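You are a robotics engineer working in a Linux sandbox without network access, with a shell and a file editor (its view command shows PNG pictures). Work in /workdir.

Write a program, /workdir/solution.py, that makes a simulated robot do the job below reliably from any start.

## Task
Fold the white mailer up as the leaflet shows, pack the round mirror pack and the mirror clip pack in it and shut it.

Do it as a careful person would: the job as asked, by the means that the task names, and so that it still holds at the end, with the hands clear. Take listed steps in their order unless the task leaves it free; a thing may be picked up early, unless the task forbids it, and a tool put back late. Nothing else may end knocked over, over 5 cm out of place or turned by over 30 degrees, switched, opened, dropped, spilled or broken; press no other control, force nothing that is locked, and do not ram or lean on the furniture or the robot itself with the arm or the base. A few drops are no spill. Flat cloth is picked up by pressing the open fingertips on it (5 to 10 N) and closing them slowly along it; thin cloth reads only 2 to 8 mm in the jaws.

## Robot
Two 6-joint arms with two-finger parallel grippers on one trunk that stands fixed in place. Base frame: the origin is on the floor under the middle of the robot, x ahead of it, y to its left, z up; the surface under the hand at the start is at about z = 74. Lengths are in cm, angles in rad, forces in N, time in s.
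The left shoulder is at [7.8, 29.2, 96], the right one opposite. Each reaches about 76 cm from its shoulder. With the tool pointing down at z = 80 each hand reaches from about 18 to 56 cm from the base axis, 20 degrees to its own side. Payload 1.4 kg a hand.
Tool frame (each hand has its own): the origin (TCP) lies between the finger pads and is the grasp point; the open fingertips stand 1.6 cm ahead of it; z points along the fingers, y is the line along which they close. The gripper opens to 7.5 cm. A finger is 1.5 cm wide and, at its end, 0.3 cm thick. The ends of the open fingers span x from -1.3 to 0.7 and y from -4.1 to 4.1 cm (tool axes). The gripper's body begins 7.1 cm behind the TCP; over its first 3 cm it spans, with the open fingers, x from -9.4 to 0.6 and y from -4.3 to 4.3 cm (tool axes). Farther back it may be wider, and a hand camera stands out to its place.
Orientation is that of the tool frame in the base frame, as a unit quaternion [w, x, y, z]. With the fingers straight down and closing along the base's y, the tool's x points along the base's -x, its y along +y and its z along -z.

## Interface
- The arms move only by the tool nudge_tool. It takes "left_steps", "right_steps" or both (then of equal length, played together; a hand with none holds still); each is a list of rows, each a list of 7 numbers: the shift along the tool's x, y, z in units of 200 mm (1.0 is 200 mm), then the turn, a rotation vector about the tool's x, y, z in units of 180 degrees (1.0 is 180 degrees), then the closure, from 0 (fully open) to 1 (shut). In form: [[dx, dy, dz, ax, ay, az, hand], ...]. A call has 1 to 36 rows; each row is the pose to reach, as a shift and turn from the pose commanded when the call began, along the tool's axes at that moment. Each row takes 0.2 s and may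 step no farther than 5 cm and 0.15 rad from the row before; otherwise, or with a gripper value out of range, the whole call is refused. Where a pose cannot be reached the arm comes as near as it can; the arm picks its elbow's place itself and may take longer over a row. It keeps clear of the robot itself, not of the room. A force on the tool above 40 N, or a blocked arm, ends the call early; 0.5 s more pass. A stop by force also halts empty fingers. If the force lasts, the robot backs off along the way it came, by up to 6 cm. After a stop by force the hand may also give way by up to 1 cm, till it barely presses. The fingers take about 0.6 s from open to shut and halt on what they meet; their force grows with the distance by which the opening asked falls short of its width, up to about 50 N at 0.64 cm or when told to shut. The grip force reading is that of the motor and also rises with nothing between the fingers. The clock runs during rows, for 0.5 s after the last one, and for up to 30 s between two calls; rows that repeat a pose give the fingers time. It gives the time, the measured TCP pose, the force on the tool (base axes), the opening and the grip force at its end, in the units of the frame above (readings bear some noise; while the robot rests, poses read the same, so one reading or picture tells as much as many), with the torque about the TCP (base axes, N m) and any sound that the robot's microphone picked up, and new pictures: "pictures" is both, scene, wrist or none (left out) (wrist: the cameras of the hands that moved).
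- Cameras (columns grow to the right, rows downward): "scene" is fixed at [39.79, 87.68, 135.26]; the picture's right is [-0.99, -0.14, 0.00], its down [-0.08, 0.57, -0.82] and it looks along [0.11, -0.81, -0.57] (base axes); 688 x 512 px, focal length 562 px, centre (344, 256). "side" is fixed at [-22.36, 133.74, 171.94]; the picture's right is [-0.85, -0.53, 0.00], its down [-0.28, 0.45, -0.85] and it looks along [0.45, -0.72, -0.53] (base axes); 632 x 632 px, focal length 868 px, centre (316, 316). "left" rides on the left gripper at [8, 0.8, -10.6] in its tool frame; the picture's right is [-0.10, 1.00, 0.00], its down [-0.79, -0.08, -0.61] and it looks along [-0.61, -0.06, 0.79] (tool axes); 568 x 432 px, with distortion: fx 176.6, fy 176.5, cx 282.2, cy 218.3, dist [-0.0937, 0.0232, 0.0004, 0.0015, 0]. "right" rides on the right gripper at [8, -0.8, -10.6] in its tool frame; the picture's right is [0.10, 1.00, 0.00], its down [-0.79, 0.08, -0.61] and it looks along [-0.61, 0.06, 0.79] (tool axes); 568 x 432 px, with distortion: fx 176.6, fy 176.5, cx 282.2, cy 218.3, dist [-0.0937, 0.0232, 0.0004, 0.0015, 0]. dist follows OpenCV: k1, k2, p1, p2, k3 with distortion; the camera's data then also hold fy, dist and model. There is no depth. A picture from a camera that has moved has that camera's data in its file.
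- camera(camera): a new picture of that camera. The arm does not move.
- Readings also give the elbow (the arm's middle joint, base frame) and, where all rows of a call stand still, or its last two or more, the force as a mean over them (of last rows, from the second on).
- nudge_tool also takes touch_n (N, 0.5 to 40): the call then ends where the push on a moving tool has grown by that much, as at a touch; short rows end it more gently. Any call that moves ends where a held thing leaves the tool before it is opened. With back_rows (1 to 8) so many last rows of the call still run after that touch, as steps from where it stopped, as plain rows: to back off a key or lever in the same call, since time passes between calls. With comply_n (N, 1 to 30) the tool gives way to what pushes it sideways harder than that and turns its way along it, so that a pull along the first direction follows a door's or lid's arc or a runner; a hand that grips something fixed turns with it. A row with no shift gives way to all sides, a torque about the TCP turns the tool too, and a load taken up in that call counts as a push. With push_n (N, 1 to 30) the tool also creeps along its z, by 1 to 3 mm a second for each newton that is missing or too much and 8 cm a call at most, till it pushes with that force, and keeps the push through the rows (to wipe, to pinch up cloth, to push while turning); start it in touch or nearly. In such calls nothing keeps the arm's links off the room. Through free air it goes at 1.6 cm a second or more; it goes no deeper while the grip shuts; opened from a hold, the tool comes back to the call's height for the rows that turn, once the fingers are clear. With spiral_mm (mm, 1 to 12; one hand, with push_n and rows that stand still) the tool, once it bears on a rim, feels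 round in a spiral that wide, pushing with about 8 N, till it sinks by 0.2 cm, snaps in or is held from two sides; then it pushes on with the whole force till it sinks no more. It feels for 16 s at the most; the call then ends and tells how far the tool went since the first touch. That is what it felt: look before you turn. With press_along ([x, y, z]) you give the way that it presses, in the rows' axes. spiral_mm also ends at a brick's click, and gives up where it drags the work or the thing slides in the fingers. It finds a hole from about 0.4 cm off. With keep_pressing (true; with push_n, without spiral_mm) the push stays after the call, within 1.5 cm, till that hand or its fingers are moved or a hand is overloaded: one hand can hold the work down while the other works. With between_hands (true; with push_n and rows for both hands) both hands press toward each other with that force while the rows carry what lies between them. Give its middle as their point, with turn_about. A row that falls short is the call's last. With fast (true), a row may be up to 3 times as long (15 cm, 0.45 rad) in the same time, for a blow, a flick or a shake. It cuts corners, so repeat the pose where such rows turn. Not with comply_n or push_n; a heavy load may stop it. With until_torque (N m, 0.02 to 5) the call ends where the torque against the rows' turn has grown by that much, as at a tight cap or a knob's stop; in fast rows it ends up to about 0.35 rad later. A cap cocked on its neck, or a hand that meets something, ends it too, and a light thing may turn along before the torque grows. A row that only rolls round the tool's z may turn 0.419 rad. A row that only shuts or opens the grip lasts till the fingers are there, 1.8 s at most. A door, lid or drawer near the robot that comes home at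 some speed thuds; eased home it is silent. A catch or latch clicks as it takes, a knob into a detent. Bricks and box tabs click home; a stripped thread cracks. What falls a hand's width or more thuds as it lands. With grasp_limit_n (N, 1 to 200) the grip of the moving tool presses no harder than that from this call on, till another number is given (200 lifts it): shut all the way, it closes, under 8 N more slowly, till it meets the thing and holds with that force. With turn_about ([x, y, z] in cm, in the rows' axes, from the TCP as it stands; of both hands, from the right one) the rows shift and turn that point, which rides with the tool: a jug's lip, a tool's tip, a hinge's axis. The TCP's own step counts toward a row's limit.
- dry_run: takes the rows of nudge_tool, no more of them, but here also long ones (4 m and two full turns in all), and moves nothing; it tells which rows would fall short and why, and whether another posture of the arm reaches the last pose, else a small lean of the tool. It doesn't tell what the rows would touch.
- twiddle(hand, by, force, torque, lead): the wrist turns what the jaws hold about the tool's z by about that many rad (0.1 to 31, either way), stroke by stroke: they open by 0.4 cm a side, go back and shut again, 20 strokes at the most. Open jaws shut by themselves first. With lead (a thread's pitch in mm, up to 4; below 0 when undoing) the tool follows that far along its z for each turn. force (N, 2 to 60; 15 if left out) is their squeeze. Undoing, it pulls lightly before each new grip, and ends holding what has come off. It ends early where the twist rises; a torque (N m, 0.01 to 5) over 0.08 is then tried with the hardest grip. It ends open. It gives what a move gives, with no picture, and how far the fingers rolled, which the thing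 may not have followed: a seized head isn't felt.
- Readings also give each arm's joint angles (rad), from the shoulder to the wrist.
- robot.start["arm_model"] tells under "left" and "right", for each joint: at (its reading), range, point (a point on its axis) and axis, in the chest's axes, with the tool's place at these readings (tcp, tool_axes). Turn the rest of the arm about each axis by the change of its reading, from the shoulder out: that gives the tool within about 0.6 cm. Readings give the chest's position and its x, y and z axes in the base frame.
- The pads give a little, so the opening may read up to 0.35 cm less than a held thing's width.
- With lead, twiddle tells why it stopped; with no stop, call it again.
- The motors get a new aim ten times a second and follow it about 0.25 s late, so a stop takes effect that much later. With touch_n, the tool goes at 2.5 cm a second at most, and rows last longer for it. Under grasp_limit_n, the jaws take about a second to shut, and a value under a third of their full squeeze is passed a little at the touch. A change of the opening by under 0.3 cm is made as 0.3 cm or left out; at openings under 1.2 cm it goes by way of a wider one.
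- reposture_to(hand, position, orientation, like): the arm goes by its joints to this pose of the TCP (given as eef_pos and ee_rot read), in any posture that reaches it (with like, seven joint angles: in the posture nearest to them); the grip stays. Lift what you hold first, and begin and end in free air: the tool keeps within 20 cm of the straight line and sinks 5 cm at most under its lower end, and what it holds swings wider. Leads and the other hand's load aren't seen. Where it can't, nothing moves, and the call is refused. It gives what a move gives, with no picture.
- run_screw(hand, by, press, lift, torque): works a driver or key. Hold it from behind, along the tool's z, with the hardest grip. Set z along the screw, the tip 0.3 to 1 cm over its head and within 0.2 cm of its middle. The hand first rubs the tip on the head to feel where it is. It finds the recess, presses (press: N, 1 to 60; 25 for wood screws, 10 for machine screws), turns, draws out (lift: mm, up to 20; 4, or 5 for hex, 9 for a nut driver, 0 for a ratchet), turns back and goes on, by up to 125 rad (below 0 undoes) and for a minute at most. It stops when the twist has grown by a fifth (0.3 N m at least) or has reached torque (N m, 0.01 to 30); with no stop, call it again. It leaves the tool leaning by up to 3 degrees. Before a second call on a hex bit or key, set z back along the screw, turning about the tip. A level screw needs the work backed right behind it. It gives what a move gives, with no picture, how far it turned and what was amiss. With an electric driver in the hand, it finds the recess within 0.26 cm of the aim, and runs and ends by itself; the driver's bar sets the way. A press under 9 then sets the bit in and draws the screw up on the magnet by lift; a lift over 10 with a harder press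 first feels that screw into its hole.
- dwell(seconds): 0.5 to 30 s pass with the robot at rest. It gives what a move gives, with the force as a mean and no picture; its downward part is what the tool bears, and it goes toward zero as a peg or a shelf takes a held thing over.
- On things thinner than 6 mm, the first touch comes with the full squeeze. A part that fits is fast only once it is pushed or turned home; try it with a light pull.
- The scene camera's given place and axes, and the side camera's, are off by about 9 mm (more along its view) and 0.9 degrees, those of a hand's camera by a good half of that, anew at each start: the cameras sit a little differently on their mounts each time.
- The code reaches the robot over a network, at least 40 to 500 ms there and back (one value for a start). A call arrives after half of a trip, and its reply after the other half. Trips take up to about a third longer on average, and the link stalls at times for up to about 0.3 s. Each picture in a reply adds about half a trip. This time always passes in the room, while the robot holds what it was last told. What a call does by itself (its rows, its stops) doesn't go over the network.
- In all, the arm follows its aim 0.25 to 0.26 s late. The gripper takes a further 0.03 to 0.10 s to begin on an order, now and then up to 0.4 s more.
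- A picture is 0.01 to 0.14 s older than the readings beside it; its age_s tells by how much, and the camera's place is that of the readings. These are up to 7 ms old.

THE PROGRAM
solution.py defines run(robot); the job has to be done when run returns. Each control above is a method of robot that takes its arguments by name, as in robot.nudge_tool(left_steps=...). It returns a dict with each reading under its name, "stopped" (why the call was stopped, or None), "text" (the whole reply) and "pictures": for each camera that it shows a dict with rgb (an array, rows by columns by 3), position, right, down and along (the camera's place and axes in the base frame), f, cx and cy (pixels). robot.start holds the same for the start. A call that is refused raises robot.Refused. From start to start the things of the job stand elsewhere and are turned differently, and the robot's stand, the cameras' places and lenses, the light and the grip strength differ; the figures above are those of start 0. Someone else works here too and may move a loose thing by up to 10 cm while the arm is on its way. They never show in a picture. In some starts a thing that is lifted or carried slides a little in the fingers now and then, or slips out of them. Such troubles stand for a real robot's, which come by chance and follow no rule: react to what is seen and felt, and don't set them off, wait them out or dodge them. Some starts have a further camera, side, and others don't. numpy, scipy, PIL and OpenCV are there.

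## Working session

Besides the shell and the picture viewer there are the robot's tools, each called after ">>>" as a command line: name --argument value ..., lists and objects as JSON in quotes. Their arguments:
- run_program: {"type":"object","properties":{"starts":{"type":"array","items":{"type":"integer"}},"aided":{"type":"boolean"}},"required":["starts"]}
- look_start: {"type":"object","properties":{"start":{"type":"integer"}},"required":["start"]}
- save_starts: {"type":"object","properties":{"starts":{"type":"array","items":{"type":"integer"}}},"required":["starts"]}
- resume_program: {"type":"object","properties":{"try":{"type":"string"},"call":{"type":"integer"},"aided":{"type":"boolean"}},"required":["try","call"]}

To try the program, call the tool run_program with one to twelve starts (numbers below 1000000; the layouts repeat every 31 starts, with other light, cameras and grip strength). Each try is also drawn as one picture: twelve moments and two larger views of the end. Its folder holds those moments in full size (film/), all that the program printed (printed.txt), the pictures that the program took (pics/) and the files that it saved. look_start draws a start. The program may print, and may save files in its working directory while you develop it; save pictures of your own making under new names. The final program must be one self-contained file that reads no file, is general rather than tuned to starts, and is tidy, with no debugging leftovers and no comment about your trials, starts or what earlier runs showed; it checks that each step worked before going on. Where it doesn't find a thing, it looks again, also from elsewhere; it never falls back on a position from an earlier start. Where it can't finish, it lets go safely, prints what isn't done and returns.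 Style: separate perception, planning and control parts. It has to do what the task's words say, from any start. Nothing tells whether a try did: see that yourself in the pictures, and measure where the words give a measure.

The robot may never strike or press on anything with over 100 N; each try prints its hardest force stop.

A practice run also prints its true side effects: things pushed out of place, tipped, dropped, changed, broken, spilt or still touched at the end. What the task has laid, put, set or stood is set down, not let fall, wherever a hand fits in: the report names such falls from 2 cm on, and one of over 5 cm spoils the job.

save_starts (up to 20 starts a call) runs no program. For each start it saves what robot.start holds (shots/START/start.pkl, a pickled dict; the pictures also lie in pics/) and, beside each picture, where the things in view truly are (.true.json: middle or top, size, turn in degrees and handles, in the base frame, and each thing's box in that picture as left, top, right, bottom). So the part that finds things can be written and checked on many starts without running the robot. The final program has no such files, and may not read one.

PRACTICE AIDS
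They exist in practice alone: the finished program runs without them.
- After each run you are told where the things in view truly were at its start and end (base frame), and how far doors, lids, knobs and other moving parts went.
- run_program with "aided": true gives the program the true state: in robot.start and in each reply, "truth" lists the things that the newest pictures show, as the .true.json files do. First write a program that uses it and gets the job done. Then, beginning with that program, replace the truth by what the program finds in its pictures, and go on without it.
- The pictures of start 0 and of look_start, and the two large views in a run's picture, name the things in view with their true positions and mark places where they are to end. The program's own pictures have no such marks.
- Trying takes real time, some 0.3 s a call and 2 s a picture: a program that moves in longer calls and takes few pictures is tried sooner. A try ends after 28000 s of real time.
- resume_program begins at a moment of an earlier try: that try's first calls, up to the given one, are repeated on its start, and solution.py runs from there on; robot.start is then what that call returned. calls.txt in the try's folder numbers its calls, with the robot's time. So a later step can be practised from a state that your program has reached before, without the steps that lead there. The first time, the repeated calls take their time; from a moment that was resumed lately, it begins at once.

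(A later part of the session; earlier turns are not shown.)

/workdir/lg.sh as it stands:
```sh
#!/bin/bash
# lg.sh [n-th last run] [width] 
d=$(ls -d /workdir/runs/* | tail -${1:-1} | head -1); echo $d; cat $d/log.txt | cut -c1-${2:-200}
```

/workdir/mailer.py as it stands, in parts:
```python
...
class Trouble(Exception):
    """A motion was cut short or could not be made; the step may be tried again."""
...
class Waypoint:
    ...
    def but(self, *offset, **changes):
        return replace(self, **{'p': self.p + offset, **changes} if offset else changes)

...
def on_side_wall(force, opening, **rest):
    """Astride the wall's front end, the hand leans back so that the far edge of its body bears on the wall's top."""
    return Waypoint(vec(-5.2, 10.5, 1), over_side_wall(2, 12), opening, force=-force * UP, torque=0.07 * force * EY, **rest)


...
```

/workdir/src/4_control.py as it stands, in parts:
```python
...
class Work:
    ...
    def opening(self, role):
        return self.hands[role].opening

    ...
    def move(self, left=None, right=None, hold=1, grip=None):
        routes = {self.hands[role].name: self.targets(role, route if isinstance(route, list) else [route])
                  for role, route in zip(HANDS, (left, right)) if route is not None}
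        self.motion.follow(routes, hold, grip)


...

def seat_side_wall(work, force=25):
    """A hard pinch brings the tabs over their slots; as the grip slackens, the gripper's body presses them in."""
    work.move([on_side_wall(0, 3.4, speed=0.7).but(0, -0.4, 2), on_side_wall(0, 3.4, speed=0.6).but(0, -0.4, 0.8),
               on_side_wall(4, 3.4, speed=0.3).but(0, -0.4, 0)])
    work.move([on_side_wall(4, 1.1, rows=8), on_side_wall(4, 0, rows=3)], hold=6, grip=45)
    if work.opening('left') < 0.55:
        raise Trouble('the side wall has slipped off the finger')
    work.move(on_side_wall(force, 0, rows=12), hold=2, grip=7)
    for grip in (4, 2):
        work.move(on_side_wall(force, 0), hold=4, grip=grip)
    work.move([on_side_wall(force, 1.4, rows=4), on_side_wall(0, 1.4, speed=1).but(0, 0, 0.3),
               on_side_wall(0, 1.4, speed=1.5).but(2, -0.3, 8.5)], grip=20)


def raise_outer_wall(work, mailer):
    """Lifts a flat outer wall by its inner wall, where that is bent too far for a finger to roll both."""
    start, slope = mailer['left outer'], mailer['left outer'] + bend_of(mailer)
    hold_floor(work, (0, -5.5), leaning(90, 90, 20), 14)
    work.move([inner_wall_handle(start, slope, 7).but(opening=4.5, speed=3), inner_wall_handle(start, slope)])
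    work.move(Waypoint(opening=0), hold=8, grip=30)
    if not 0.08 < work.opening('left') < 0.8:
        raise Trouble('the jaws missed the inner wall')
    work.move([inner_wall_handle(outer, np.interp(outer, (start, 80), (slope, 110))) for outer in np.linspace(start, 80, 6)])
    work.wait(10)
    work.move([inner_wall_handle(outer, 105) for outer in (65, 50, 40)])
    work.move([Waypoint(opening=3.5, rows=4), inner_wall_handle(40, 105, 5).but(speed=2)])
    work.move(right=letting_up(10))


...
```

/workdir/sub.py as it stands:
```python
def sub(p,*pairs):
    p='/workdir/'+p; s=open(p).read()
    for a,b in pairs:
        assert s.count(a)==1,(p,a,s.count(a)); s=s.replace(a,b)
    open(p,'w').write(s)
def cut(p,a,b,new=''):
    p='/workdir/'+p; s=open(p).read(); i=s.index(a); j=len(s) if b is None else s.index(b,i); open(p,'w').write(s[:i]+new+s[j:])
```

>>> resume_program --try "130_start1" --call 335 --aided true

```text
start 1: the program ran to its end; ended at 907 s after 33 calls; force stops 0; side effects: mailer is still touched; picture: runs/131_start1/film.png
truly, at the start (base frame, cm): white mailer middle [41.9, 0.4, 74.1], turned -102.0 degrees; round mirror pack middle [47.3, 37.3, 75.0], turned 138.0 degrees; white mailer inside top [42.3, 0.3, 74.3], turned -102.0 degrees; mirror clip pack middle [47.7, -33.3, 75.0], turned -54.0 degrees; white mailer right front ear middle [29.4, -10.8, 74.1], turned to -0.0 degrees (shut 90.0, open 0.0); white mailer left front ear middle [35.0, 15.6, 74.1], turned to -0.0 degrees (shut 90.0, open 0.0); white mailer right outer wall middle [38.9, -13.5, 74.1], turned to 0.0 degrees (shut 90.0, open 0.0); white mailer right wall top middle [38.1, -17.1, 74.1], turned to 0.0 degrees (shut 90.0, open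 0.0); white mailer left wall top middle [45.6, 17.9, 74.1], turned to 0.0 degrees (shut 90.0, open 0.0); white mailer left outer wall middle [44.8, 14.3, 74.1], turned to 0.0 degrees (shut 90.0, open 0.0); white mailer right inner wall middle [37.4, -20.7, 74.1], turned to 0.0 degrees (shut 90.0, open 0.0); white mailer left inner wall middle [46.3, 21.4, 74.1], turned to 0.0 degrees (shut 90.0, open 0.0); white mailer front wall middle [32.1, 2.4, 74.1], turned to 0.0 degrees (shut 90.0, open 0.0); white mailer right back ear middle [48.7, -14.9, 74.1], turned to 0.0 degrees (shut 90.0, open 0.0); white mailer left back ear middle [54.3, 11.5, 74.1], turned to 0.0 degrees (shut 90.0, open 0.0); white mailer back wall middle [51.7, -1.7, 74.1], turned to -0.0 degrees (shut 90.0, open 0.0)
truly, at the end (base frame, cm): white mailer middle [41.1, 1.6, 74.1], turned -91.0 degrees; round mirror pack middle [37.8, 43.5, 75.0], turned 161.0 degrees; white mailer inside top [41.5, 1.6, 74.3], turned -91.0 degrees; mirror clip pack middle [37.5, -43.4, 75.0], turned 20.0 degrees; white mailer left front ear middle [37.5, 12.2, 77.4], turned to 89.6 degrees (shut 90.0, open 0.0); white mailer left inner wall middle [41.2, 11.8, 77.6], turned to 93.4 degrees (shut 90.0, open 0.0); white mailer right wall top middle [41.0, -8.9, 80.8], turned to 92.2 degrees (shut 90.0, open 0.0); white mailer left outer wall middle [41.2, 12.5, 77.5], turned to 89.6 degrees (shut 90.0, open 0.0); white mailer front wall middle [34.4, 1.7, 77.5], turned to 89.2 degrees (shut 90.0, open 0.0); white mailer left wall top middle [41.2, 12.2, 80.9], turned to 86.0 degrees (shut 90.0, open 0.0); white mailer right front ear middle [37.3, -8.8, 77.4], turned to 89.6 degrees (shut 90.0, open 0.0); white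 mailer right inner wall middle [41.0, -8.5, 77.5], turned to 87.2 degrees (shut 90.0, open 0.0); white mailer right outer wall middle [41.0, -9.2, 77.5], turned to 89.6 degrees (shut 90.0, open 0.0); white mailer right back ear middle [44.7, -8.9, 77.4], turned to 89.6 degrees (shut 90.0, open 0.0); white mailer back wall middle [47.8, 1.6, 77.5], turned to 89.1 degrees (shut 90.0, open 0.0); white mailer right lid wing middle [51.3, -10.7, 86.4], turned to -1.4 degrees (shut 90.0, open 0.0)
truly, parts that move: white mailer right front ear turns from 90 (shut) to 0 (open) degrees: -0 at the start, -0 to 90 on the way, 89.6 at the end; white mailer left front ear turns from 90 (shut) to 0 (open) degrees: -0 at the start, -0 to 89.6 on the way, 89.6 at the end; white mailer right outer wall turns from 90 (shut) to 0 (open) degrees: 0 at the start, 0 to 90.4 on the way, 89.6 at the end; white mailer right wall top turns from 90 (shut) to 0 (open) degrees: 0 at the start, 0 to 99.4 on the way, 92.2 at the end; white mailer left wall top turns from 90 (shut) to 0 (open) degrees: 0 at the start, 0 to 86.1 on the way, 86 at the end; white mailer left outer wall turns from 90 (shut) to 0 (open) degrees: 0 at the start, 0 to 89.6 on the way, 89.6 at the end; white mailer right inner wall turns from 90 (shut) to 0 (open) degrees: 0 at the start, 0 to 107.9 on the way, 87.2 at the end; white mailer left inner wall turns from 90 (shut) to 0 (open) degrees: 0 at the start, 0 to 93.4 on the way, 93.4 at the end
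```

```bash
cd /workdir && ./lg.sh 1 220 | sed 's/(r \[[^)]*)//'
```

```text
/workdir/runs/131_start1
[338 884]     . l [-5.3  9.4  3.2] err [-0.1 -0.7  0.2] rot [-2.  0.  0.] F [-6.  4.  2.] o 3.39  >>  ro=89 rt=98 ri=47
[341 886]     . l [-5.2  9.4  2.2] err [ 0.  -0.7  0.4] F [ 0. -1.  4.] o 3.39  >>  ri=54
[344 888]     . l [-5.2  9.5  0.8] err [ 0.  -0.6 -0.2] F [-0. -1.  7.] o 3.39  >>  ri=60
[347 890]     . l [-5.1 10.4  1. ] err [ 0.1 -0.1 -0. ] F [ 4. -3.  3.] o 1.29  >>  ro=90 rt=70 ri=107 TAB 69.6 y9.78 z0.32
[350 893]     . l [-5.  10.6  0.9] err [ 0.2  0.1 -0.1] F [ 5. -3.  1.] o 0.88  >>  rt=72 ri=108 TAB 72.3 y10.19 z0.27
[353 897]     . l [-5.4 10.8  0.5] err [-0.2  0.3 -0.5] F [-2. -1. 28.] o 0.88  >>   TAB 72.8 y10.20 z0.26
[356 899]     . l [-5.4 10.8  0.5] err [-0.2  0.3 -0.5] F [-1. -1. 28.] o 0.88  >>   TAB 72.9 y10.19 z0.26
[359 900]     . l [-5.4 10.8  0.5] err [-0.2  0.3 -0.5] F [-1. -1. 27.] o 0.88  >>   TAB 73.1 y10.20 z0.26
[360 902]   ! heard: click, click
[362 902]     . l [-5.3 10.9  0.3] err [-0.1  0.4 -0.7] F [-4.  1. 27.] o 1.36  >>  f=89 b=89 rt=94 ri=86 TAB 94.2 y10.19 z0.01
[365 905]     . l [-5.  10.7  1. ] err [ 0.2  0.2 -0.3] F [-1. -1. -3.] o 1.36  >>  rt=93 TAB 93.2 y10.08 z0.03
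[368 907]     . l [-3.  10.5  9.5] err [ 0.2  0.3 -0. ] F [-1.  1. -3.] o 1.36  >>  rt=92 ri=87 TAB 92.2 y10.08 z0.04
[368 907] END
```

```bash
cd /workdir && python3 - <<'E'
from sub import *
cut('src/4_control.py','def seat_side_wall(','def raise_outer_wall','''def seat_side_wall(work, light=6, force=25):
    """A hard pinch brings the tabs over their slots; as the jaws let go, the gripper's body presses them in."""
    work.move([on_side_wall(0, 3.4, speed=0.7).but(0, -0.4, 2), on_side_wall(0, 3.4, speed=0.6).but(0, -0.4, 0.8),
               on_side_wall(light, 3.4, speed=0.3).but(0, -0.4, 0)])
    clicks = work.motion.clicks
    for load in (light, force, force):
        work.move([on_side_wall(load, 1.1, rows=8), on_side_wall(load, 0, rows=3)], hold=6, grip=45)
        if work.opening('left') < 0.55:
            raise Trouble('the side wall has slipped off the finger')
        work.move([on_side_wall(force, 0, rows=14), on_side_wall(force, 1.4, rows=4)], hold=4, grip=7)
        if work.motion.clicks > clicks:
            break
    work.move([on_side_wall(0, 1.4, speed=1).but(0, 0, 0.3), on_side_wall(0, 1.4, speed=1.5).but(2, -0.3, 8.5)], grip=20)


''')
open('harness.py','a').write('''
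_seat=M.seat_side_wall
def seat(work,*a,**k):
    j=JOB[0]; keep=j.verbose,j.deep
    if j.aided and not j.verbose: j.verbose,j.deep='closing',('side','scene')
    try: _seat(work,*a,**k)
    finally: j.verbose,j.deep=keep
M.seat_side_wall=seat
''')
E
./build.sh; ./res.sh 0 0 ""; cat sm.py
```

```text
import sys,re,glob
# compact log: step -> result
for run in sys.argv[1:]:
  for d in sorted(glob.glob(f'/workdir/runs/{run}*')):
    out=[]
    for l in open(d+'/log.txt'):
        m=re.match(r'\[(\d+) (\d+)\] (.*)',l.rstrip())
        if not m: out.append(l.rstrip()[:150]); continue
        t=m[3].strip()
        if t.startswith('pack ') and 'NOT' not in t or t.startswith('! stopped'): continue
        t=t.replace('the ','').replace('mirror ','').replace('; commanded pose is now measured one','').replace('! heard: click, click','CLICK').replace('stopped in ','').replace('lfe=90 lbe=90 lo=90 lt=90 li=90','L').replace('rfe=90 rbe=90 ro=90 rt=90 ri=90','R').replace('moving mailer for','mv').replace('(readings are from after stop)','')
        t=re.sub(r'\((-?\d+\.\d) (-?\d+\.\d) (-?\d+\.\d)\)',lambda k:'(%.0f %.0f %.0f)'%tuple(map(float,k.groups())) if not t[:k.start()].endswith('off') else k[0],t)
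        out.append(f'\n{m[1]} '+t[3:] if t.startswith('==') else t[:160])
    print('#####',d[14:],' '.join(out).replace(' \n',' ; '))
```

>>> run_program --starts '[22,23,24,25,26,28]' --aided true

```text
start 22: the program ran to its end; ended at 1596 s after 552 calls; force stops 0; side effects: none; picture: runs/132_start22/film.png
truly, at the start (base frame, cm): white mailer middle [36.6, 13.0, 74.1], turned -94.0 degrees; round mirror pack middle [38.8, 43.8, 75.0], turned 37.0 degrees; white mailer inside top [37.0, 13.0, 74.3], turned -94.0 degrees; mirror clip pack middle [37.9, -20.8, 75.0], turned -90.0 degrees; white mailer right front ear middle [25.8, 0.3, 74.1], turned to -0.0 degrees (shut 90.0, open 0.0); white mailer right outer wall middle [35.6, -1.1, 74.1], turned to 0.0 degrees (shut 90.0, open 0.0); white mailer right wall top middle [35.4, -4.8, 74.1], turned to 0.0 degrees (shut 90.0, open 0.0); white mailer right inner wall middle [35.1, -8.4, 74.1], turned to 0.0 degrees (shut 90.0, open 0.0); white mailer front wall middle [26.7, 13.7, 74.1], turned to 0.0 degrees (shut 90.0, open 0.0); white mailer left front ear middle [27.7, 27.2, 74.1], turned to -0.0 degrees (shut 90.0, open 0.0); white mailer right back ear middle [45.5, -1.1, 74.1], turned to 0.0 degrees (shut 90.0, open 0.0); white mailer left outer wall middle [37.6, 27.2, 74.1], turned to 0.0 degrees (shut 90.0, open 0.0); white mailer left wall top middle [37.9, 30.9, 74.1], turned to 0.0 degrees (shut 90.0, open 0.0); white mailer left inner wall middle [38.2, 34.5, 74.1], turned to 0.0 degrees (shut 90.0, open 0.0); white mailer left back ear middle [47.4, 25.8, 74.1], turned to 0.0 degrees (shut 90.0, open 0.0); white mailer back wall middle [46.6, 12.3, 74.1],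 turned to -0.0 degrees (shut 90.0, open 0.0)
truly, at the end (base frame, cm): white mailer front wall middle [38.7, -10.9, 77.5], turned to 89.3 degrees (shut 90.0, open 0.0); white mailer tuck flap middle [38.7, -10.6, 77.4], turned to 88.7 degrees (shut 90.0, open 0.0); white mailer back wall middle [39.3, 2.4, 77.5], turned to 91.1 degrees (shut 90.0, open 0.0); white mailer left front ear middle [28.3, -7.3, 77.4], turned to 89.6 degrees (shut 90.0, open 0.0); white mailer left back ear middle [28.7, -0.1, 77.3], turned to 89.6 degrees (shut 90.0, open 0.0); white mailer left wall top middle [28.5, -3.7, 80.9], turned to 87.6 degrees (shut 90.0, open 0.0); white mailer lid middle [39.0, -4.1, 80.6], turned to 90.9 degrees (shut 90.0, open 0.0); white mailer left lid wing middle [29.8, -3.7, 78.2], turned to 102.2 degrees (shut 90.0, open 0.0); white mailer left inner wall middle [28.9, -3.7, 77.6], turned to 91.8 degrees (shut 90.0, open 0.0); white mailer left outer wall middle [28.2, -3.6, 77.5], turned to 89.6 degrees (shut 90.0, open 0.0); white mailer right wall top middle [49.5, -4.7, 80.9], turned to 89.2 degrees (shut 90.0, open 0.0); white mailer right inner wall middle [49.1, -4.7, 77.6], turned to 90.2 degrees (shut 90.0, open 0.0); white mailer right outer wall middle [49.8, -4.7, 77.5], turned to 89.6 degrees (shut 90.0, open 0.0)
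truly, parts that move: white mailer right front ear turns from 90 (shut) to 0 (open) degrees: -0 at the start, -68.4 to 138.1 on the way, 89.6 at the end; white mailer right outer wall turns from 90 (shut) to 0 (open) degrees: 0 at the start, -0.1 to 90.4 on the way, 89.6 at the end; white mailer right wall top turns from 90 (shut) to 0 (open) degrees: 0 at the start, -1.3 to 99.6 on the way, 89.2 at the end; white mailer right inner wall turns from 90 (shut) to 0 (open) degrees: 0 at the start, -0.1 to 107.1 on the way, 90.2 at the end; white mailer front wall turns from 90 (shut) to 0 (open) degrees: 0 at the start, 0 to 158.1 on the way, 89.3 at the end; white mailer left front ear turns from 90 (shut) to 0 (open) degrees: -0 at the start, -68.4 to 140.4 on the way, 89.6 at the end; white mailer right back ear turns from 90 (shut) to 0 (open) degrees: 0 at the start, -70.6 to 139.9 on the way, 89.6 at the end; white mailer left outer wall turns from 90 (shut) to 0 (open) degrees: 0 at the start, -0.1 to 90.6 on the way, 89.6 at the end
The mailer is folded, packed and shut.

start 23: the program ran to its end; ended at 1411 s after 535 calls; force stops 0; side effects: none; picture: runs/132_start23/film.png
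truly, at the start (base frame, cm): white mailer middle [42.6, 5.4, 74.1], turned -71.0 degrees; round mirror pack middle [43.8, 41.3, 75.0], turned 140.0 degrees; white mailer inside top [43.0, 5.5, 74.3], turned -71.0 degrees; mirror clip pack middle [39.6, -24.6, 75.0], turned 102.0 degrees; white mailer left wall top middle [36.7, 22.3, 74.1], turned to 0.0 degrees (shut 90.0, open 0.0); white mailer left outer wall middle [37.9, 18.8, 74.1], turned to 0.0 degrees (shut 90.0, open 0.0); white mailer left inner wall middle [35.5, 25.7, 74.1], turned to 0.0 degrees (shut 90.0, open 0.0); white mailer left front ear middle [28.8, 14.9, 74.1], turned to -0.0 degrees (shut 90.0, open 0.0); white mailer left back ear middle [47.5, 21.4, 74.1], turned to 0.0 degrees (shut 90.0, open 0.0); white mailer front wall middle [33.2, 2.1, 74.1], turned to 0.0 degrees (shut 90.0, open 0.0); white mailer right front ear middle [37.7, -10.6, 74.1], turned to -0.0 degrees (shut 90.0, open 0.0); white mailer back wall middle [52.1, 8.7, 74.1], turned to -0.0 degrees (shut 90.0, open 0.0); white mailer left lid wing middle [57.4, 23.5, 74.1], turned to 0.0 degrees (shut 90.0, open 0.0); white mailer right outer wall middle [47.3, -8.0, 74.1], turned to 0.0 degrees (shut 90.0, open 0.0); white mailer right wall top middle [48.5, -11.5, 74.1], turned to 0.0 degrees (shut 90.0, open 0.0); white mailer lid middle [61.3, 11.9, 74.1], turned to 0.0 degrees (shut 90.0, open 0.0)
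truly, at the end (base frame, cm): white mailer middle [38.4, -4.3, 74.1], turned -2.0 degrees; white mailer front wall middle [38.2, -11.0, 77.5], turned to 89.3 degrees (shut 90.0, open 0.0); white mailer back wall middle [38.6, 2.2, 77.5], turned to 91.1 degrees (shut 90.0, open 0.0); white mailer left front ear middle [27.8, -7.7, 77.4], turned to 89.6 degrees (shut 90.0, open 0.0); white mailer left wall top middle [27.9, -4.1, 80.9], turned to 89.7 degrees (shut 90.0, open 0.0); white mailer left back ear middle [28.0, -0.5, 77.3], turned to 89.6 degrees (shut 90.0, open 0.0); white mailer lid middle [38.4, -4.3, 80.6], turned to 90.9 degrees (shut 90.0, open 0.0); white mailer left lid wing middle [29.1, -4.1, 78.1], turned to 100.0 degrees (shut 90.0, open 0.0); white mailer left outer wall middle [27.5, -4.0, 77.5], turned to 89.6 degrees (shut 90.0, open 0.0); white mailer right wall top middle [48.9, -4.6, 80.9], turned to 89.9 degrees (shut 90.0, open 0.0); white mailer right inner wall middle [48.5, -4.6, 77.6], turned to 89.5 degrees (shut 90.0, open 0.0); white mailer right outer wall middle [49.2, -4.7, 77.5], turned to 89.6 degrees (shut 90.0, open 0.0)
truly, parts that move: white mailer left wall top turns from 90 (shut) to 0 (open) degrees: 0 at the start, -1.2 to 99.2 on the way, 89.7 at the end; white mailer left outer wall turns from 90 (shut) to 0 (open) degrees: 0 at the start, -0.1 to 90.6 on the way, 89.6 at the end; white mailer left inner wall turns from 90 (shut) to 0 (open) degrees: 0 at the start, -0.1 to 104.9 on the way, 89.7 at the end; white mailer left front ear turns from 90 (shut) to 0 (open) degrees: -0 at the start, -70.2 to 141.8 on the way, 89.6 at the end; white mailer left back ear turns from 90 (shut) to 0 (open) degrees: 0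 at the start, -71.6 to 143.1 on the way, 89.6 at the end; white mailer front wall turns from 90 (shut) to 0 (open) degrees: 0 at the start, 0 to 158.7 on the way, 89.3 at the end; white mailer right front ear turns from 90 (shut) to 0 (open) degrees: -0 at the start, -70.2 to 138.2 on the way, 89.6 at the end; white mailer back wall turns from 90 (shut) to 0 (open) degrees: -0 at the start, -0.1 to 159.1 on the way, 91.1 at the end
The mailer is folded, packed and shut.

start 24: the program ran to its end; ended at 1673 s after 568 calls; force stops 0; side effects: none; picture: runs/132_start24/film.png
truly, at the start (base frame, cm): white mailer middle [40.2, 17.1, 74.1], turned -118.0 degrees; round mirror pack middle [43.7, 48.1, 75.0], turned -50.0 degrees; white mailer inside top [40.6, 16.9, 74.3], turned -118.0 degrees; mirror clip pack middle [45.1, -18.7, 75.0], turned -120.0 degrees; white mailer left front ear middle [37.9, 33.7, 74.1], turned to -0.0 degrees (shut 90.0, open 0.0); white mailer front wall middle [31.4, 21.8, 74.1], turned to 0.0 degrees (shut 90.0, open 0.0); white mailer left outer wall middle [47.0, 29.6, 74.1], turned to 0.0 degrees (shut 90.0, open 0.0); white mailer left wall top middle [48.7, 32.9, 74.1], turned to 0.0 degrees (shut 90.0, open 0.0); white mailer left inner wall middle [50.4, 36.0, 74.1], turned to 0.0 degrees (shut 90.0, open 0.0); white mailer right front ear middle [25.1, 9.9, 74.1], turned to -0.0 degrees (shut 90.0, open 0.0); white mailer left back ear middle [55.3, 24.3, 74.1], turned to 0.0 degrees (shut 90.0, open 0.0); white mailer back wall middle [49.0, 12.4, 74.1], turned to -0.0 degrees (shut 90.0, open 0.0); white mailer right outer wall middle [33.5, 4.6, 74.1], turned to 0.0 degrees (shut 90.0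, open 0.0); white mailer right inner wall middle [30.0, -1.8, 74.1], turned to 0.0 degrees (shut 90.0, open 0.0); white mailer right wall top middle [31.7, 1.4, 74.1], turned to 0.0 degrees (shut 90.0, open 0.0)
truly, at the end (base frame, cm): white mailer front wall middle [38.6, -9.6, 77.5], turned to 89.2 degrees (shut 90.0, open 0.0); white mailer tuck flap middle [38.6, -9.3, 77.4], turned to 88.7 degrees (shut 90.0, open 0.0); white mailer back wall middle [38.4, 3.7, 77.5], turned to 91.1 degrees (shut 90.0, open 0.0); white mailer left front ear middle [28.1, -6.7, 77.4], turned to 89.6 degrees (shut 90.0, open 0.0); white mailer left wall top middle [28.0, -3.0, 80.9], turned to 88.5 degrees (shut 90.0, open 0.0); white mailer left back ear middle [28.0, 0.6, 77.3], turned to 89.6 degrees (shut 90.0, open 0.0); white mailer lid middle [38.5, -2.8, 80.6], turned to 90.9 degrees (shut 90.0, open 0.0); white mailer left lid wing middle [29.4, -3.0, 78.2], turned to 102.7 degrees (shut 90.0, open 0.0); white mailer left inner wall middle [28.4, -3.0, 77.6], turned to 90.9 degrees (shut 90.0, open 0.0); white mailer left outer wall middle [27.7, -3.0, 77.5], turned to 89.6 degrees (shut 90.0, open 0.0); white mailer right wall top middle [49.0, -2.7, 80.9], turned to 88.4 degrees (shut 90.0, open 0.0); white mailer right inner wall middle [48.7, -2.8, 77.6], turned to 91.0 degrees (shut 90.0, open 0.0); white mailer right outer wall middle [49.4, -2.7, 77.5], turned to 89.6 degrees (shut 90.0, open 0.0)
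truly, parts that move: white mailer left front ear turns from 90 (shut) to 0 (open) degrees: -0 at the start, -71.3 to 140.2 on the way, 89.6 at the end; white mailer front wall turns from 90 (shut) to 0 (open) degrees: 0 at the start, 0 to 159 on the way, 89.2 at the end; white mailer left outer wall turns from 90 (shut) to 0 (open) degrees: 0 at the start, -0.1 to 90.4 on the way, 89.6 at the end; white mailer left wall top turns from 90 (shut) to 0 (open) degrees: 0 at the start, -1.1 to 99.2 on the way, 88.5 at the end; white mailer left inner wall turns from 90 (shut) to 0 (open) degrees: 0 at the start, 0 to 109.6 on the way, 90.9 at the end; white mailer right front ear turns from 90 (shut) to 0 (open) degrees: -0 at the start, -71.3 to 139.9 on the way, 89.6 at the end; white mailer left back ear turns from 90 (shut) to 0 (open) degrees: 0 at the start, -73.6 to 144 on the way, 89.6 at the end; white mailer back wall turns from 90 (shut) to 0 (open) degrees: -0 at the start, -0.1 to 159.7 on the way, 91.1 at the end
Trouble with moving the round mirror pack aside: the round mirror pack is not in the jaws, which are 0.0 cm apart
The mailer is folded, packed and shut.

start 25: the program ran to its end; ended at 1631 s after 565 calls; force stops 0; side effects: none; picture: runs/132_start25/film.png
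truly, at the start (base frame, cm): white mailer middle [32.0, 9.0, 74.1], turned -85.0 degrees; round mirror pack middle [39.7, 43.2, 75.0], turned 153.0 degrees; white mailer inside top [32.4, 9.0, 74.3], turned -85.0 degrees; mirror clip pack middle [39.3, -32.6, 75.0], turned 46.0 degrees; white mailer left outer wall middle [30.8, 23.1, 74.1], turned to 0.0 degrees (shut 90.0, open 0.0); white mailer left back ear middle [40.7, 23.3, 74.1], turned to 0.0 degrees (shut 90.0, open 0.0); white mailer left wall top middle [30.5, 26.8, 74.1], turned to 0.0 degrees (shut 90.0, open 0.0); white mailer left inner wall middle [30.2, 30.4, 74.1], turned to 0.0 degrees (shut 90.0, open 0.0); white mailer left front ear middle [21.0, 21.6, 74.1], turned to -0.0 degrees (shut 90.0, open 0.0); white mailer back wall middle [42.0, 9.8, 74.1], turned to -0.0 degrees (shut 90.0, open 0.0); white mailer left lid wing middle [50.9, 22.8, 74.1], turned to 0.0 degrees (shut 90.0, open 0.0); white mailer front wall middle [22.0, 8.2, 74.1], turned to 0.0 degrees (shut 90.0, open 0.0); white mailer lid middle [51.8, 10.7, 74.1], turned to 0.0 degrees (shut 90.0, open 0.0); white mailer right back ear middle [42.9, -3.6, 74.1], turned to 0.0 degrees (shut 90.0, open 0.0); white mailer right outer wall middle [33.2, -5.2, 74.1], turned to 0.0 degrees (shut 90.0, open 0.0); white mailer tuck flap middle [61.2, 11.4, 74.1], turned to -0.0 degrees (shut 90.0, open 0.0)
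truly, at the end (base frame, cm): white mailer front wall middle [38.2, -10.5, 77.5], turned to 89.3 degrees (shut 90.0, open 0.0); white mailer tuck flap middle [38.2, -10.2, 77.4], turned to 88.7 degrees (shut 90.0, open 0.0); white mailer back wall middle [39.0, 2.7, 77.5], turned to 91.1 degrees (shut 90.0, open 0.0); white mailer left back ear middle [28.3, 0.4, 77.3], turned to 89.6 degrees (shut 90.0, open 0.0); white mailer left front ear middle [27.9, -6.9, 77.4], turned to 89.6 degrees (shut 90.0, open 0.0); white mailer left wall top middle [28.1, -3.2, 80.9], turned to 89.7 degrees (shut 90.0, open 0.0); white mailer lid middle [38.6, -3.8, 80.6], turned to 91.0 degrees (shut 90.0, open 0.0); white mailer left lid wing middle [29.4, -3.3, 78.1], turned to 100.7 degrees (shut 90.0, open 0.0); white mailer left inner wall middle [28.5, -3.2, 77.6], turned to 89.7 degrees (shut 90.0, open 0.0); white mailer left outer wall middle [27.8, -3.2, 77.5], turned to 89.6 degrees (shut 90.0, open 0.0); white mailer right wall top middle [49.1, -4.5, 80.9], turned to 89.3 degrees (shut 90.0, open 0.0); white mailer right lid wing middle [47.8, -4.4, 78.1], turned to 101.0 degrees (shut 90.0, open 0.0); white mailer right inner wall middle [48.7, -4.5, 77.6], turned to 90.1 degrees (shut 90.0, open 0.0); white mailer right outer wall middle [49.4, -4.5, 77.5], turned to 89.6 degrees (shut 90.0, open 0.0)
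truly, parts that move: white mailer left outer wall turns from 90 (shut) to 0 (open) degrees: 0 at the start, -0.1 to 90.5 on the way, 89.6 at the end; white mailer left back ear turns from 90 (shut) to 0 (open) degrees: 0 at the start, -74.2 to 141.8 on the way, 89.6 at the end; white mailer left wall top turns from 90 (shut) to 0 (open) degrees: 0 at the start, -1 to 99.3 on the way, 89.7 at the end; white mailer left inner wall turns from 90 (shut) to 0 (open) degrees: 0 at the start, 0 to 109.2 on the way, 89.7 at the end; white mailer left front ear turns from 90 (shut) to 0 (open) degrees: -0 at the start, -67.4 to 139.9 on the way, 89.6 at the end; white mailer back wall turns from 90 (shut) to 0 (open) degrees: -0 at the start, -0.2 to 159.9 on the way, 91.1 at the end; white mailer left lid wing turns from 90 (shut) to 0 (open) degrees: 0 at the start, 0 to 172 on the way, 100.7 at the end; white mailer front wall turns from 90 (shut) to 0 (open) degrees: 0 at the start, 0 to 157.8 on the way, 89.3 at the end
The mailer is folded, packed and shut.

start 26: the program ran to its end; ended at 1617 s after 575 calls; force stops 0; side effects: none; picture: runs/132_start26/film.png
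truly, at the start (base frame, cm): white mailer middle [36.6, 9.2, 74.1], turned -52.0 degrees; round mirror pack middle [43.1, 43.9, 75.0], turned -156.0 degrees; white mailer inside top [36.9, 9.5, 74.3], turned -52.0 degrees; mirror clip pack middle [45.4, -21.9, 75.0], turned -104.0 degrees; white mailer front wall middle [28.7, 3.1, 74.1], turned to 0.0 degrees (shut 90.0, open 0.0); white mailer right front ear middle [37.2, -7.5, 74.1], turned to -0.0 degrees (shut 90.0, open 0.0); white mailer right outer wall middle [45.3, -1.9, 74.1], turned to 0.0 degrees (shut 90.0, open 0.0); white mailer left front ear middle [20.5, 13.7, 74.1], turned to -0.0 degrees (shut 90.0, open 0.0); white mailer right wall top middle [47.6, -4.8, 74.1], turned to 0.0 degrees (shut 90.0, open 0.0); white mailer right inner wall middle [49.9, -7.7, 74.1], turned to 0.0 degrees (shut 90.0, open 0.0); white mailer left outer wall middle [27.8, 20.4, 74.1], turned to 0.0 degrees (shut 90.0, open 0.0); white mailer back wall middle [44.4, 15.4, 74.1], turned to -0.0 degrees (shut 90.0, open 0.0); white mailer right back ear middle [52.7, 4.7, 74.1], turned to 0.0 degrees (shut 90.0, open 0.0); white mailer left inner wall middle [23.3, 26.1, 74.1], turned to 0.0 degrees (shut 90.0, open 0.0); white mailer left wall top middle [25.5, 23.3, 74.1], turned to 0.0 degrees (shut 90.0, open 0.0); white mailer left lid wing middle [44.7, 31.2, 74.1], turned to 0.0 degrees (shut 90.0, open 0.0)
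truly, at the end (base frame, cm): white mailer front wall middle [39.4, -10.5, 77.5], turned to 89.3 degrees (shut 90.0, open 0.0); white mailer tuck flap middle [39.4, -10.2, 77.4], turned to 88.7 degrees (shut 90.0, open 0.0); white mailer back wall middle [40.4, 2.8, 77.5], turned to 91.1 degrees (shut 90.0, open 0.0); white mailer left front ear middle [29.1, -6.7, 77.4], turned to 89.6 degrees (shut 90.0, open 0.0); white mailer left wall top middle [29.4, -3.0, 80.9], turned to 88.2 degrees (shut 90.0, open 0.0); white mailer lid middle [39.9, -3.8, 80.6], turned to 90.9 degrees (shut 90.0, open 0.0); white mailer left lid wing middle [30.8, -3.1, 78.2], turned to 103.0 degrees (shut 90.0, open 0.0); white mailer left inner wall middle [29.8, -3.0, 77.6], turned to 91.2 degrees (shut 90.0, open 0.0); white mailer left outer wall middle [29.1, -3.0, 77.5], turned to 89.6 degrees (shut 90.0, open 0.0); white mailer right wall top middle [50.4, -4.6, 80.9], turned to 89.4 degrees (shut 90.0, open 0.0); white mailer right lid wing middle [49.1, -4.5, 78.1], turned to 100.5 degrees (shut 90.0, open 0.0); white mailer right inner wall middle [50.0, -4.6, 77.6], turned to 90.0 degrees (shut 90.0, open 0.0); white mailer right outer wall middle [50.7, -4.6, 77.5], turned to 89.6 degrees (shut 90.0, open 0.0)
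truly, parts that move: white mailer front wall turns from 90 (shut) to 0 (open) degrees: 0 at the start, 0 to 155.5 on the way, 89.3 at the end; white mailer right front ear turns from 90 (shut) to 0 (open) degrees: -0 at the start, -59.8 to 136.4 on the way, 89.6 at the end; white mailer right outer wall turns from 90 (shut) to 0 (open) degrees: 0 at the start, -0.1 to 90.4 on the way, 89.6 at the end; white mailer left front ear turns from 90 (shut) to 0 (open) degrees: -0 at the start, -59.8 to 140.8 on the way, 89.6 at the end; white mailer right wall top turns from 90 (shut) to 0 (open) degrees: 0 at the start, -1.5 to 99.6 on the way, 89.4 at the end; white mailer right inner wall turns from 90 (shut) to 0 (open) degrees: 0 at the start, -0.1 to 105.8 on the way, 90 at the end; white mailer left outer wall turns from 90 (shut) to 0 (open) degrees: 0 at the start, -0.1 to 90.7 on the way, 89.6 at the end; white mailer back wall turns from 90 (shut) to 0 (open) degrees: -0 at the start, -0.2 to 159.4 on the way, 91.1 at the end
The mailer is folded, packed and shut.

start 28: the program ran to its end; ended at 1472 s after 505 calls; force stops 0; side effects: none; picture: runs/132_start28/film.png
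truly, at the start (base frame, cm): white mailer middle [36.5, 19.2, 74.1], turned -97.0 degrees; round mirror pack middle [37.8, 52.7, 75.0], turned -144.0 degrees; white mailer inside top [36.9, 19.2, 74.3], turned -97.0 degrees; mirror clip pack middle [37.1, -16.4, 75.0], turned -98.0 degrees; white mailer left front ear middle [28.2, 33.8, 74.1], turned to -0.0 degrees (shut 90.0, open 0.0); white mailer left inner wall middle [39.0, 40.6, 74.1], turned to 0.0 degrees (shut 90.0, open 0.0); white mailer left wall top middle [38.6, 37.0, 74.1], turned to 0.0 degrees (shut 90.0, open 0.0); white mailer left outer wall middle [38.1, 33.3, 74.1], turned to 0.0 degrees (shut 90.0, open 0.0); white mailer right inner wall middle [34.0, -2.1, 74.1], turned to 0.0 degrees (shut 90.0, open 0.0); white mailer front wall middle [26.6, 20.4, 74.1], turned to 0.0 degrees (shut 90.0, open 0.0); white mailer right wall top middle [34.4, 1.5, 74.1], turned to 0.0 degrees (shut 90.0, open 0.0); white mailer left back ear middle [47.9, 31.5, 74.1], turned to 0.0 degrees (shut 90.0, open 0.0)
truly, at the end (base frame, cm): white mailer front wall middle [39.3, -9.5, 77.5], turned to 89.2 degrees (shut 90.0, open 0.0); white mailer tuck flap middle [39.3, -9.2, 77.4], turned to 88.7 degrees (shut 90.0, open 0.0); white mailer back wall middle [39.1, 3.8, 77.5], turned to 91.1 degrees (shut 90.0, open 0.0); white mailer left front ear middle [28.7, -6.6, 77.4], turned to 89.6 degrees (shut 90.0, open 0.0); white mailer left wall top middle [28.7, -3.0, 80.9], turned to 90.3 degrees (shut 90.0, open 0.0); white mailer left back ear middle [28.6, 0.6, 77.3], turned to 89.6 degrees (shut 90.0, open 0.0); white mailer lid middle [39.2, -2.8, 80.6], turned to 90.9 degrees (shut 90.0,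 open 0.0); white mailer left lid wing middle [29.5, -3.0, 78.1], turned to 90.4 degrees (shut 90.0, open 0.0); white mailer left inner wall middle [29.0, -2.9, 77.5], turned to 89.1 degrees (shut 90.0, open 0.0); white mailer left outer wall middle [28.3, -3.0, 77.5], turned to 89.6 degrees (shut 90.0, open 0.0); white mailer right wall top middle [49.7, -2.7, 80.8], turned to 91.2 degrees (shut 90.0, open 0.0); white mailer right lid wing middle [48.4, -2.7, 78.1], turned to 100.9 degrees (shut 90.0, open 0.0); white mailer right inner wall middle [49.3, -2.7, 77.5], turned to 88.2 degrees (shut 90.0, open 0.0); white mailer right outer wall middle [50.0, -2.7, 77.5], turned to 89.6 degrees (shut 90.0, open 0.0)
truly, parts that move: white mailer left front ear turns from 90 (shut) to 0 (open) degrees: -0 at the start, -64.5 to 139.5 on the way, 89.6 at the end; white mailer left inner wall turns from 90 (shut) to 0 (open) degrees: 0 at the start, -0.1 to 108.7 on the way, 89.1 at the end; white mailer left wall top turns from 90 (shut) to 0 (open) degrees: 0 at the start, -1 to 99.4 on the way, 90.3 at the end; white mailer left outer wall turns from 90 (shut) to 0 (open) degrees: 0 at the start, -0.1 to 90.5 on the way, 89.6 at the end; white mailer right inner wall turns from 90 (shut) to 0 (open) degrees: 0 at the start, -0.1 to 108.3 on the way, 88.2 at the end; white mailer front wall turns from 90 (shut) to 0 (open) degrees: 0 at the start, 0 to 156.9 on the way, 89.2 at the end; white mailer right wall top turns from 90 (shut) to 0 (open) degrees: 0 at the start, -1.3 to 99.6 on the way, 91.2 at the end; white mailer left back ear turns from 90 (shut) to 0 (open) degrees: 0 at the start, -72.1 to 144.5 on the way, 89.6 at the end
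The mailer is folded, packed and shut.
```

```bash
cd /workdir; cp mailer.py fallback_132.py; rm -rf src_132; cp -r src src_132; for d in runs/132*; do echo $d; grep -E 'TAB|click|== closing|STOP|PRINT' $d/log.txt | sed 's/(r \[[^)]*)//; s/err \[[^]]*\]//; s/rot \[[^]]*\]//; s/  */ /g; s/^\[[0-9]* [0-9]*\] //; s/\. l //; s/>>.*TAB//' | grep -v '! stopped'| cut -c1-90 | tr '\n' ';' ; echo; done
```

```text
runs/132_start22
== closing the left wall ;STOP stopped in row 3 (left hand): the held thing left the tool; the commanded pose is now;[-5.1 10.7 1.1] F [ 3. -3. 5.] o 0.9  71.7 y10.20 z0.27;! heard: click, click;[-5.5 10.9 0.5] F [-4. -0. 27.] o 1.4  90.1 y10.17 z0.05;[-2.9 10.4 9.6] F [-1. -1. -2.] o 1.4  88.4 y10.08 z0.08;== closing the right wall ;STOP stopped in row 3 (right hand): the held thing left the tool; the commanded pose is no;[-5. 10.7 0.8] F [ 3. -3. 3.] o 0.89  73.1 y10.20 z0.26;! heard: click, click;[-5.2 11.1 0.3] F [-4. 1. 28.] o 1.39  91.6 y10.17 z0.04;[-2.8 10.3 9.6] F [ 1. -1. -3.] o 1.4  89.9 y10.08 z0.07;PRINT The mailer is folded, packed and shut.;
runs/132_start23
== closing the left wall ;[-5.1 10.6 1.1] F [ 3. -4. 4.] o 0.86  75.4 y10.21 z0.23;! heard: click, click;[-5.3 10.9 0.4] F [-6. 1. 28.] o 1.34  91.2 y10.20 z0.04;[-3. 10.6 9.5] F [-1. -1. -3.] o 1.34  90.2 y10.08 z0.06;== closing the right wall ;[-5.2 10.5 1.1] F [ 5. -5. 5.] o 0.86  71.6 y10.21 z0.28;! heard: click, click;[-5.4 10.8 0.5] F [-6. -1. 27.] o 1.26  92.2 y10.20 z0.04;[-2.9 10.4 9.7] F [-2. 0. -2.] o 1.25  90.5 y10.08 z0.06;PRINT The mailer is folded, packed and shut.;
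runs/132_start24
PRINT Trouble with moving the round mirror pack aside: the round mirror pack is not in the;== closing the left wall ;STOP stopped in row 36 (left hand): the held thing left the tool; the commanded pose is no;STOP stopped in row 3 (left hand): the held thing left the tool; the commanded pose is now;[-5. 10.6 1.3] F [ 2. -2. 5.] o 0.85  70.5 y10.20 z0.29;! heard: click, click;[-5.3 10.9 0.5] F [-6. 1. 28.] o 1.43  91.2 y10.17 z0.04;[-2.7 10.5 9.5] F [-1. -1. -2.] o 1.43  89.6 y10.08 z0.07;== closing the right wall ;STOP stopped in row 3 (right hand): the held thing left the tool; the commanded pose is no;[-5.1 10.8 1. ] F [ 4. -4. 3.] o 0.85  69.9 y10.19 z0.29;! heard: click, click;[-5.4 11.2 0.2] F [-2. -2. 26.] o 1.33  91.0 y10.20 z0.05;[-2.8 10.4 9.4] F [-1. -1. -3.] o 1.33  89.0 y10.08 z0.08;STOP stopped in row 1 (right hand): the held thing left the tool; the commanded pose is no;PRINT The mailer is folded, packed and shut.;
runs/132_start25
== closing the left wall ;STOP stopped in row 3 (left hand): the held thing left the tool; the commanded pose is now;[-5.1 10.7 1.1] F [-0. -2. 5.] o 0.88  70.9 y10.20 z0.28;! heard: click, click;[-5.3 11. 0.4] F [-5. 1. 26.] o 1.36  93.4 y10.20 z0.02;[-2.8 10.4 9.5] F [-0. -1. -2.] o 1.36  91.2 y10.08 z0.05;== closing the right wall ;STOP stopped in row 3 (right hand): the held thing left the tool; the commanded pose is no;[-5.1 10.6 0.8] F [ 5. -4. 3.] o 0.88  72.1 y10.21 z0.27;! heard: click, click;[-5.2 10.8 0.2] F [-5. 0. 27.] o 1.36  91.6 y10.16 z0.04;[-2.8 10.4 9.6] F [-1. -1. -4.] o 1.36  90.3 y10.08 z0.06;PRINT The mailer is folded, packed and shut.;
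runs/132_start26
== closing the left wall ;STOP stopped in row 6 (left hand): the held thing left the tool; the commanded pose is now;[-5.1 10.5 1.3] F [ 1. -2. 5.] o 0.88  70.7 y10.20 z0.29;! heard: click, click;[-5.5 10.6 0.5] F [-3. 1. 27.] o 1.38  90.1 y10.17 z0.06;[-3. 10.3 9.5] F [-1. -1. -3.] o 1.38  88.9 y10.08 z0.08;== closing the right wall ;STOP stopped in row 36 (right hand): the held thing left the tool; the commanded pose is n;STOP stopped in row 3 (right hand): the held thing left the tool; the commanded pose is no;[-5.1 10.7 1.1] F [ 4. -5. 3.] o 0.87  74.5 y10.20 z0.24;! heard: click, click;[-5.3 11.1 0.3] F [-5. 0. 28.] o 1.4  90.6 y10.20 z0.05;[-3. 10.6 9.4] F [-1. -0. -2.] o 1.39  89.9 y10.08 z0.07;PRINT The mailer is folded, packed and shut.;
runs/132_start28
== closing the left wall ;STOP stopped in row 3 (left hand): the held thing left the tool; the commanded pose is now;[-5.2 10.7 0.8] F [ 4. -4. 3.] o 0.86  71.4 y10.20 z0.28;! heard: click, click;[-5.5 11. 0.3] F [-4. 1. 27.] o 1.37  93.4 y10.19 z0.02;[-2.9 10.3 9.6] F [-1. 0. -3.] o 1.37  91.4 y10.08 z0.05;== closing the right wall ;STOP stopped in row 3 (right hand): the held thing left the tool; the commanded pose is no;[-5.3 10.7 0.9] F [ 2. -3. 4.] o 0.86  71.9 y10.21 z0.27;! heard: click, click;[-5.7 11. 0.1] F [-3. -1. 26.] o 1.39  93.4 y10.20 z0.02;[-2.9 10.5 9.4] F [-2. 0. -3.] o 1.37  91.8 y10.08 z0.04;PRINT The mailer is folded, packed and shut.;
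```

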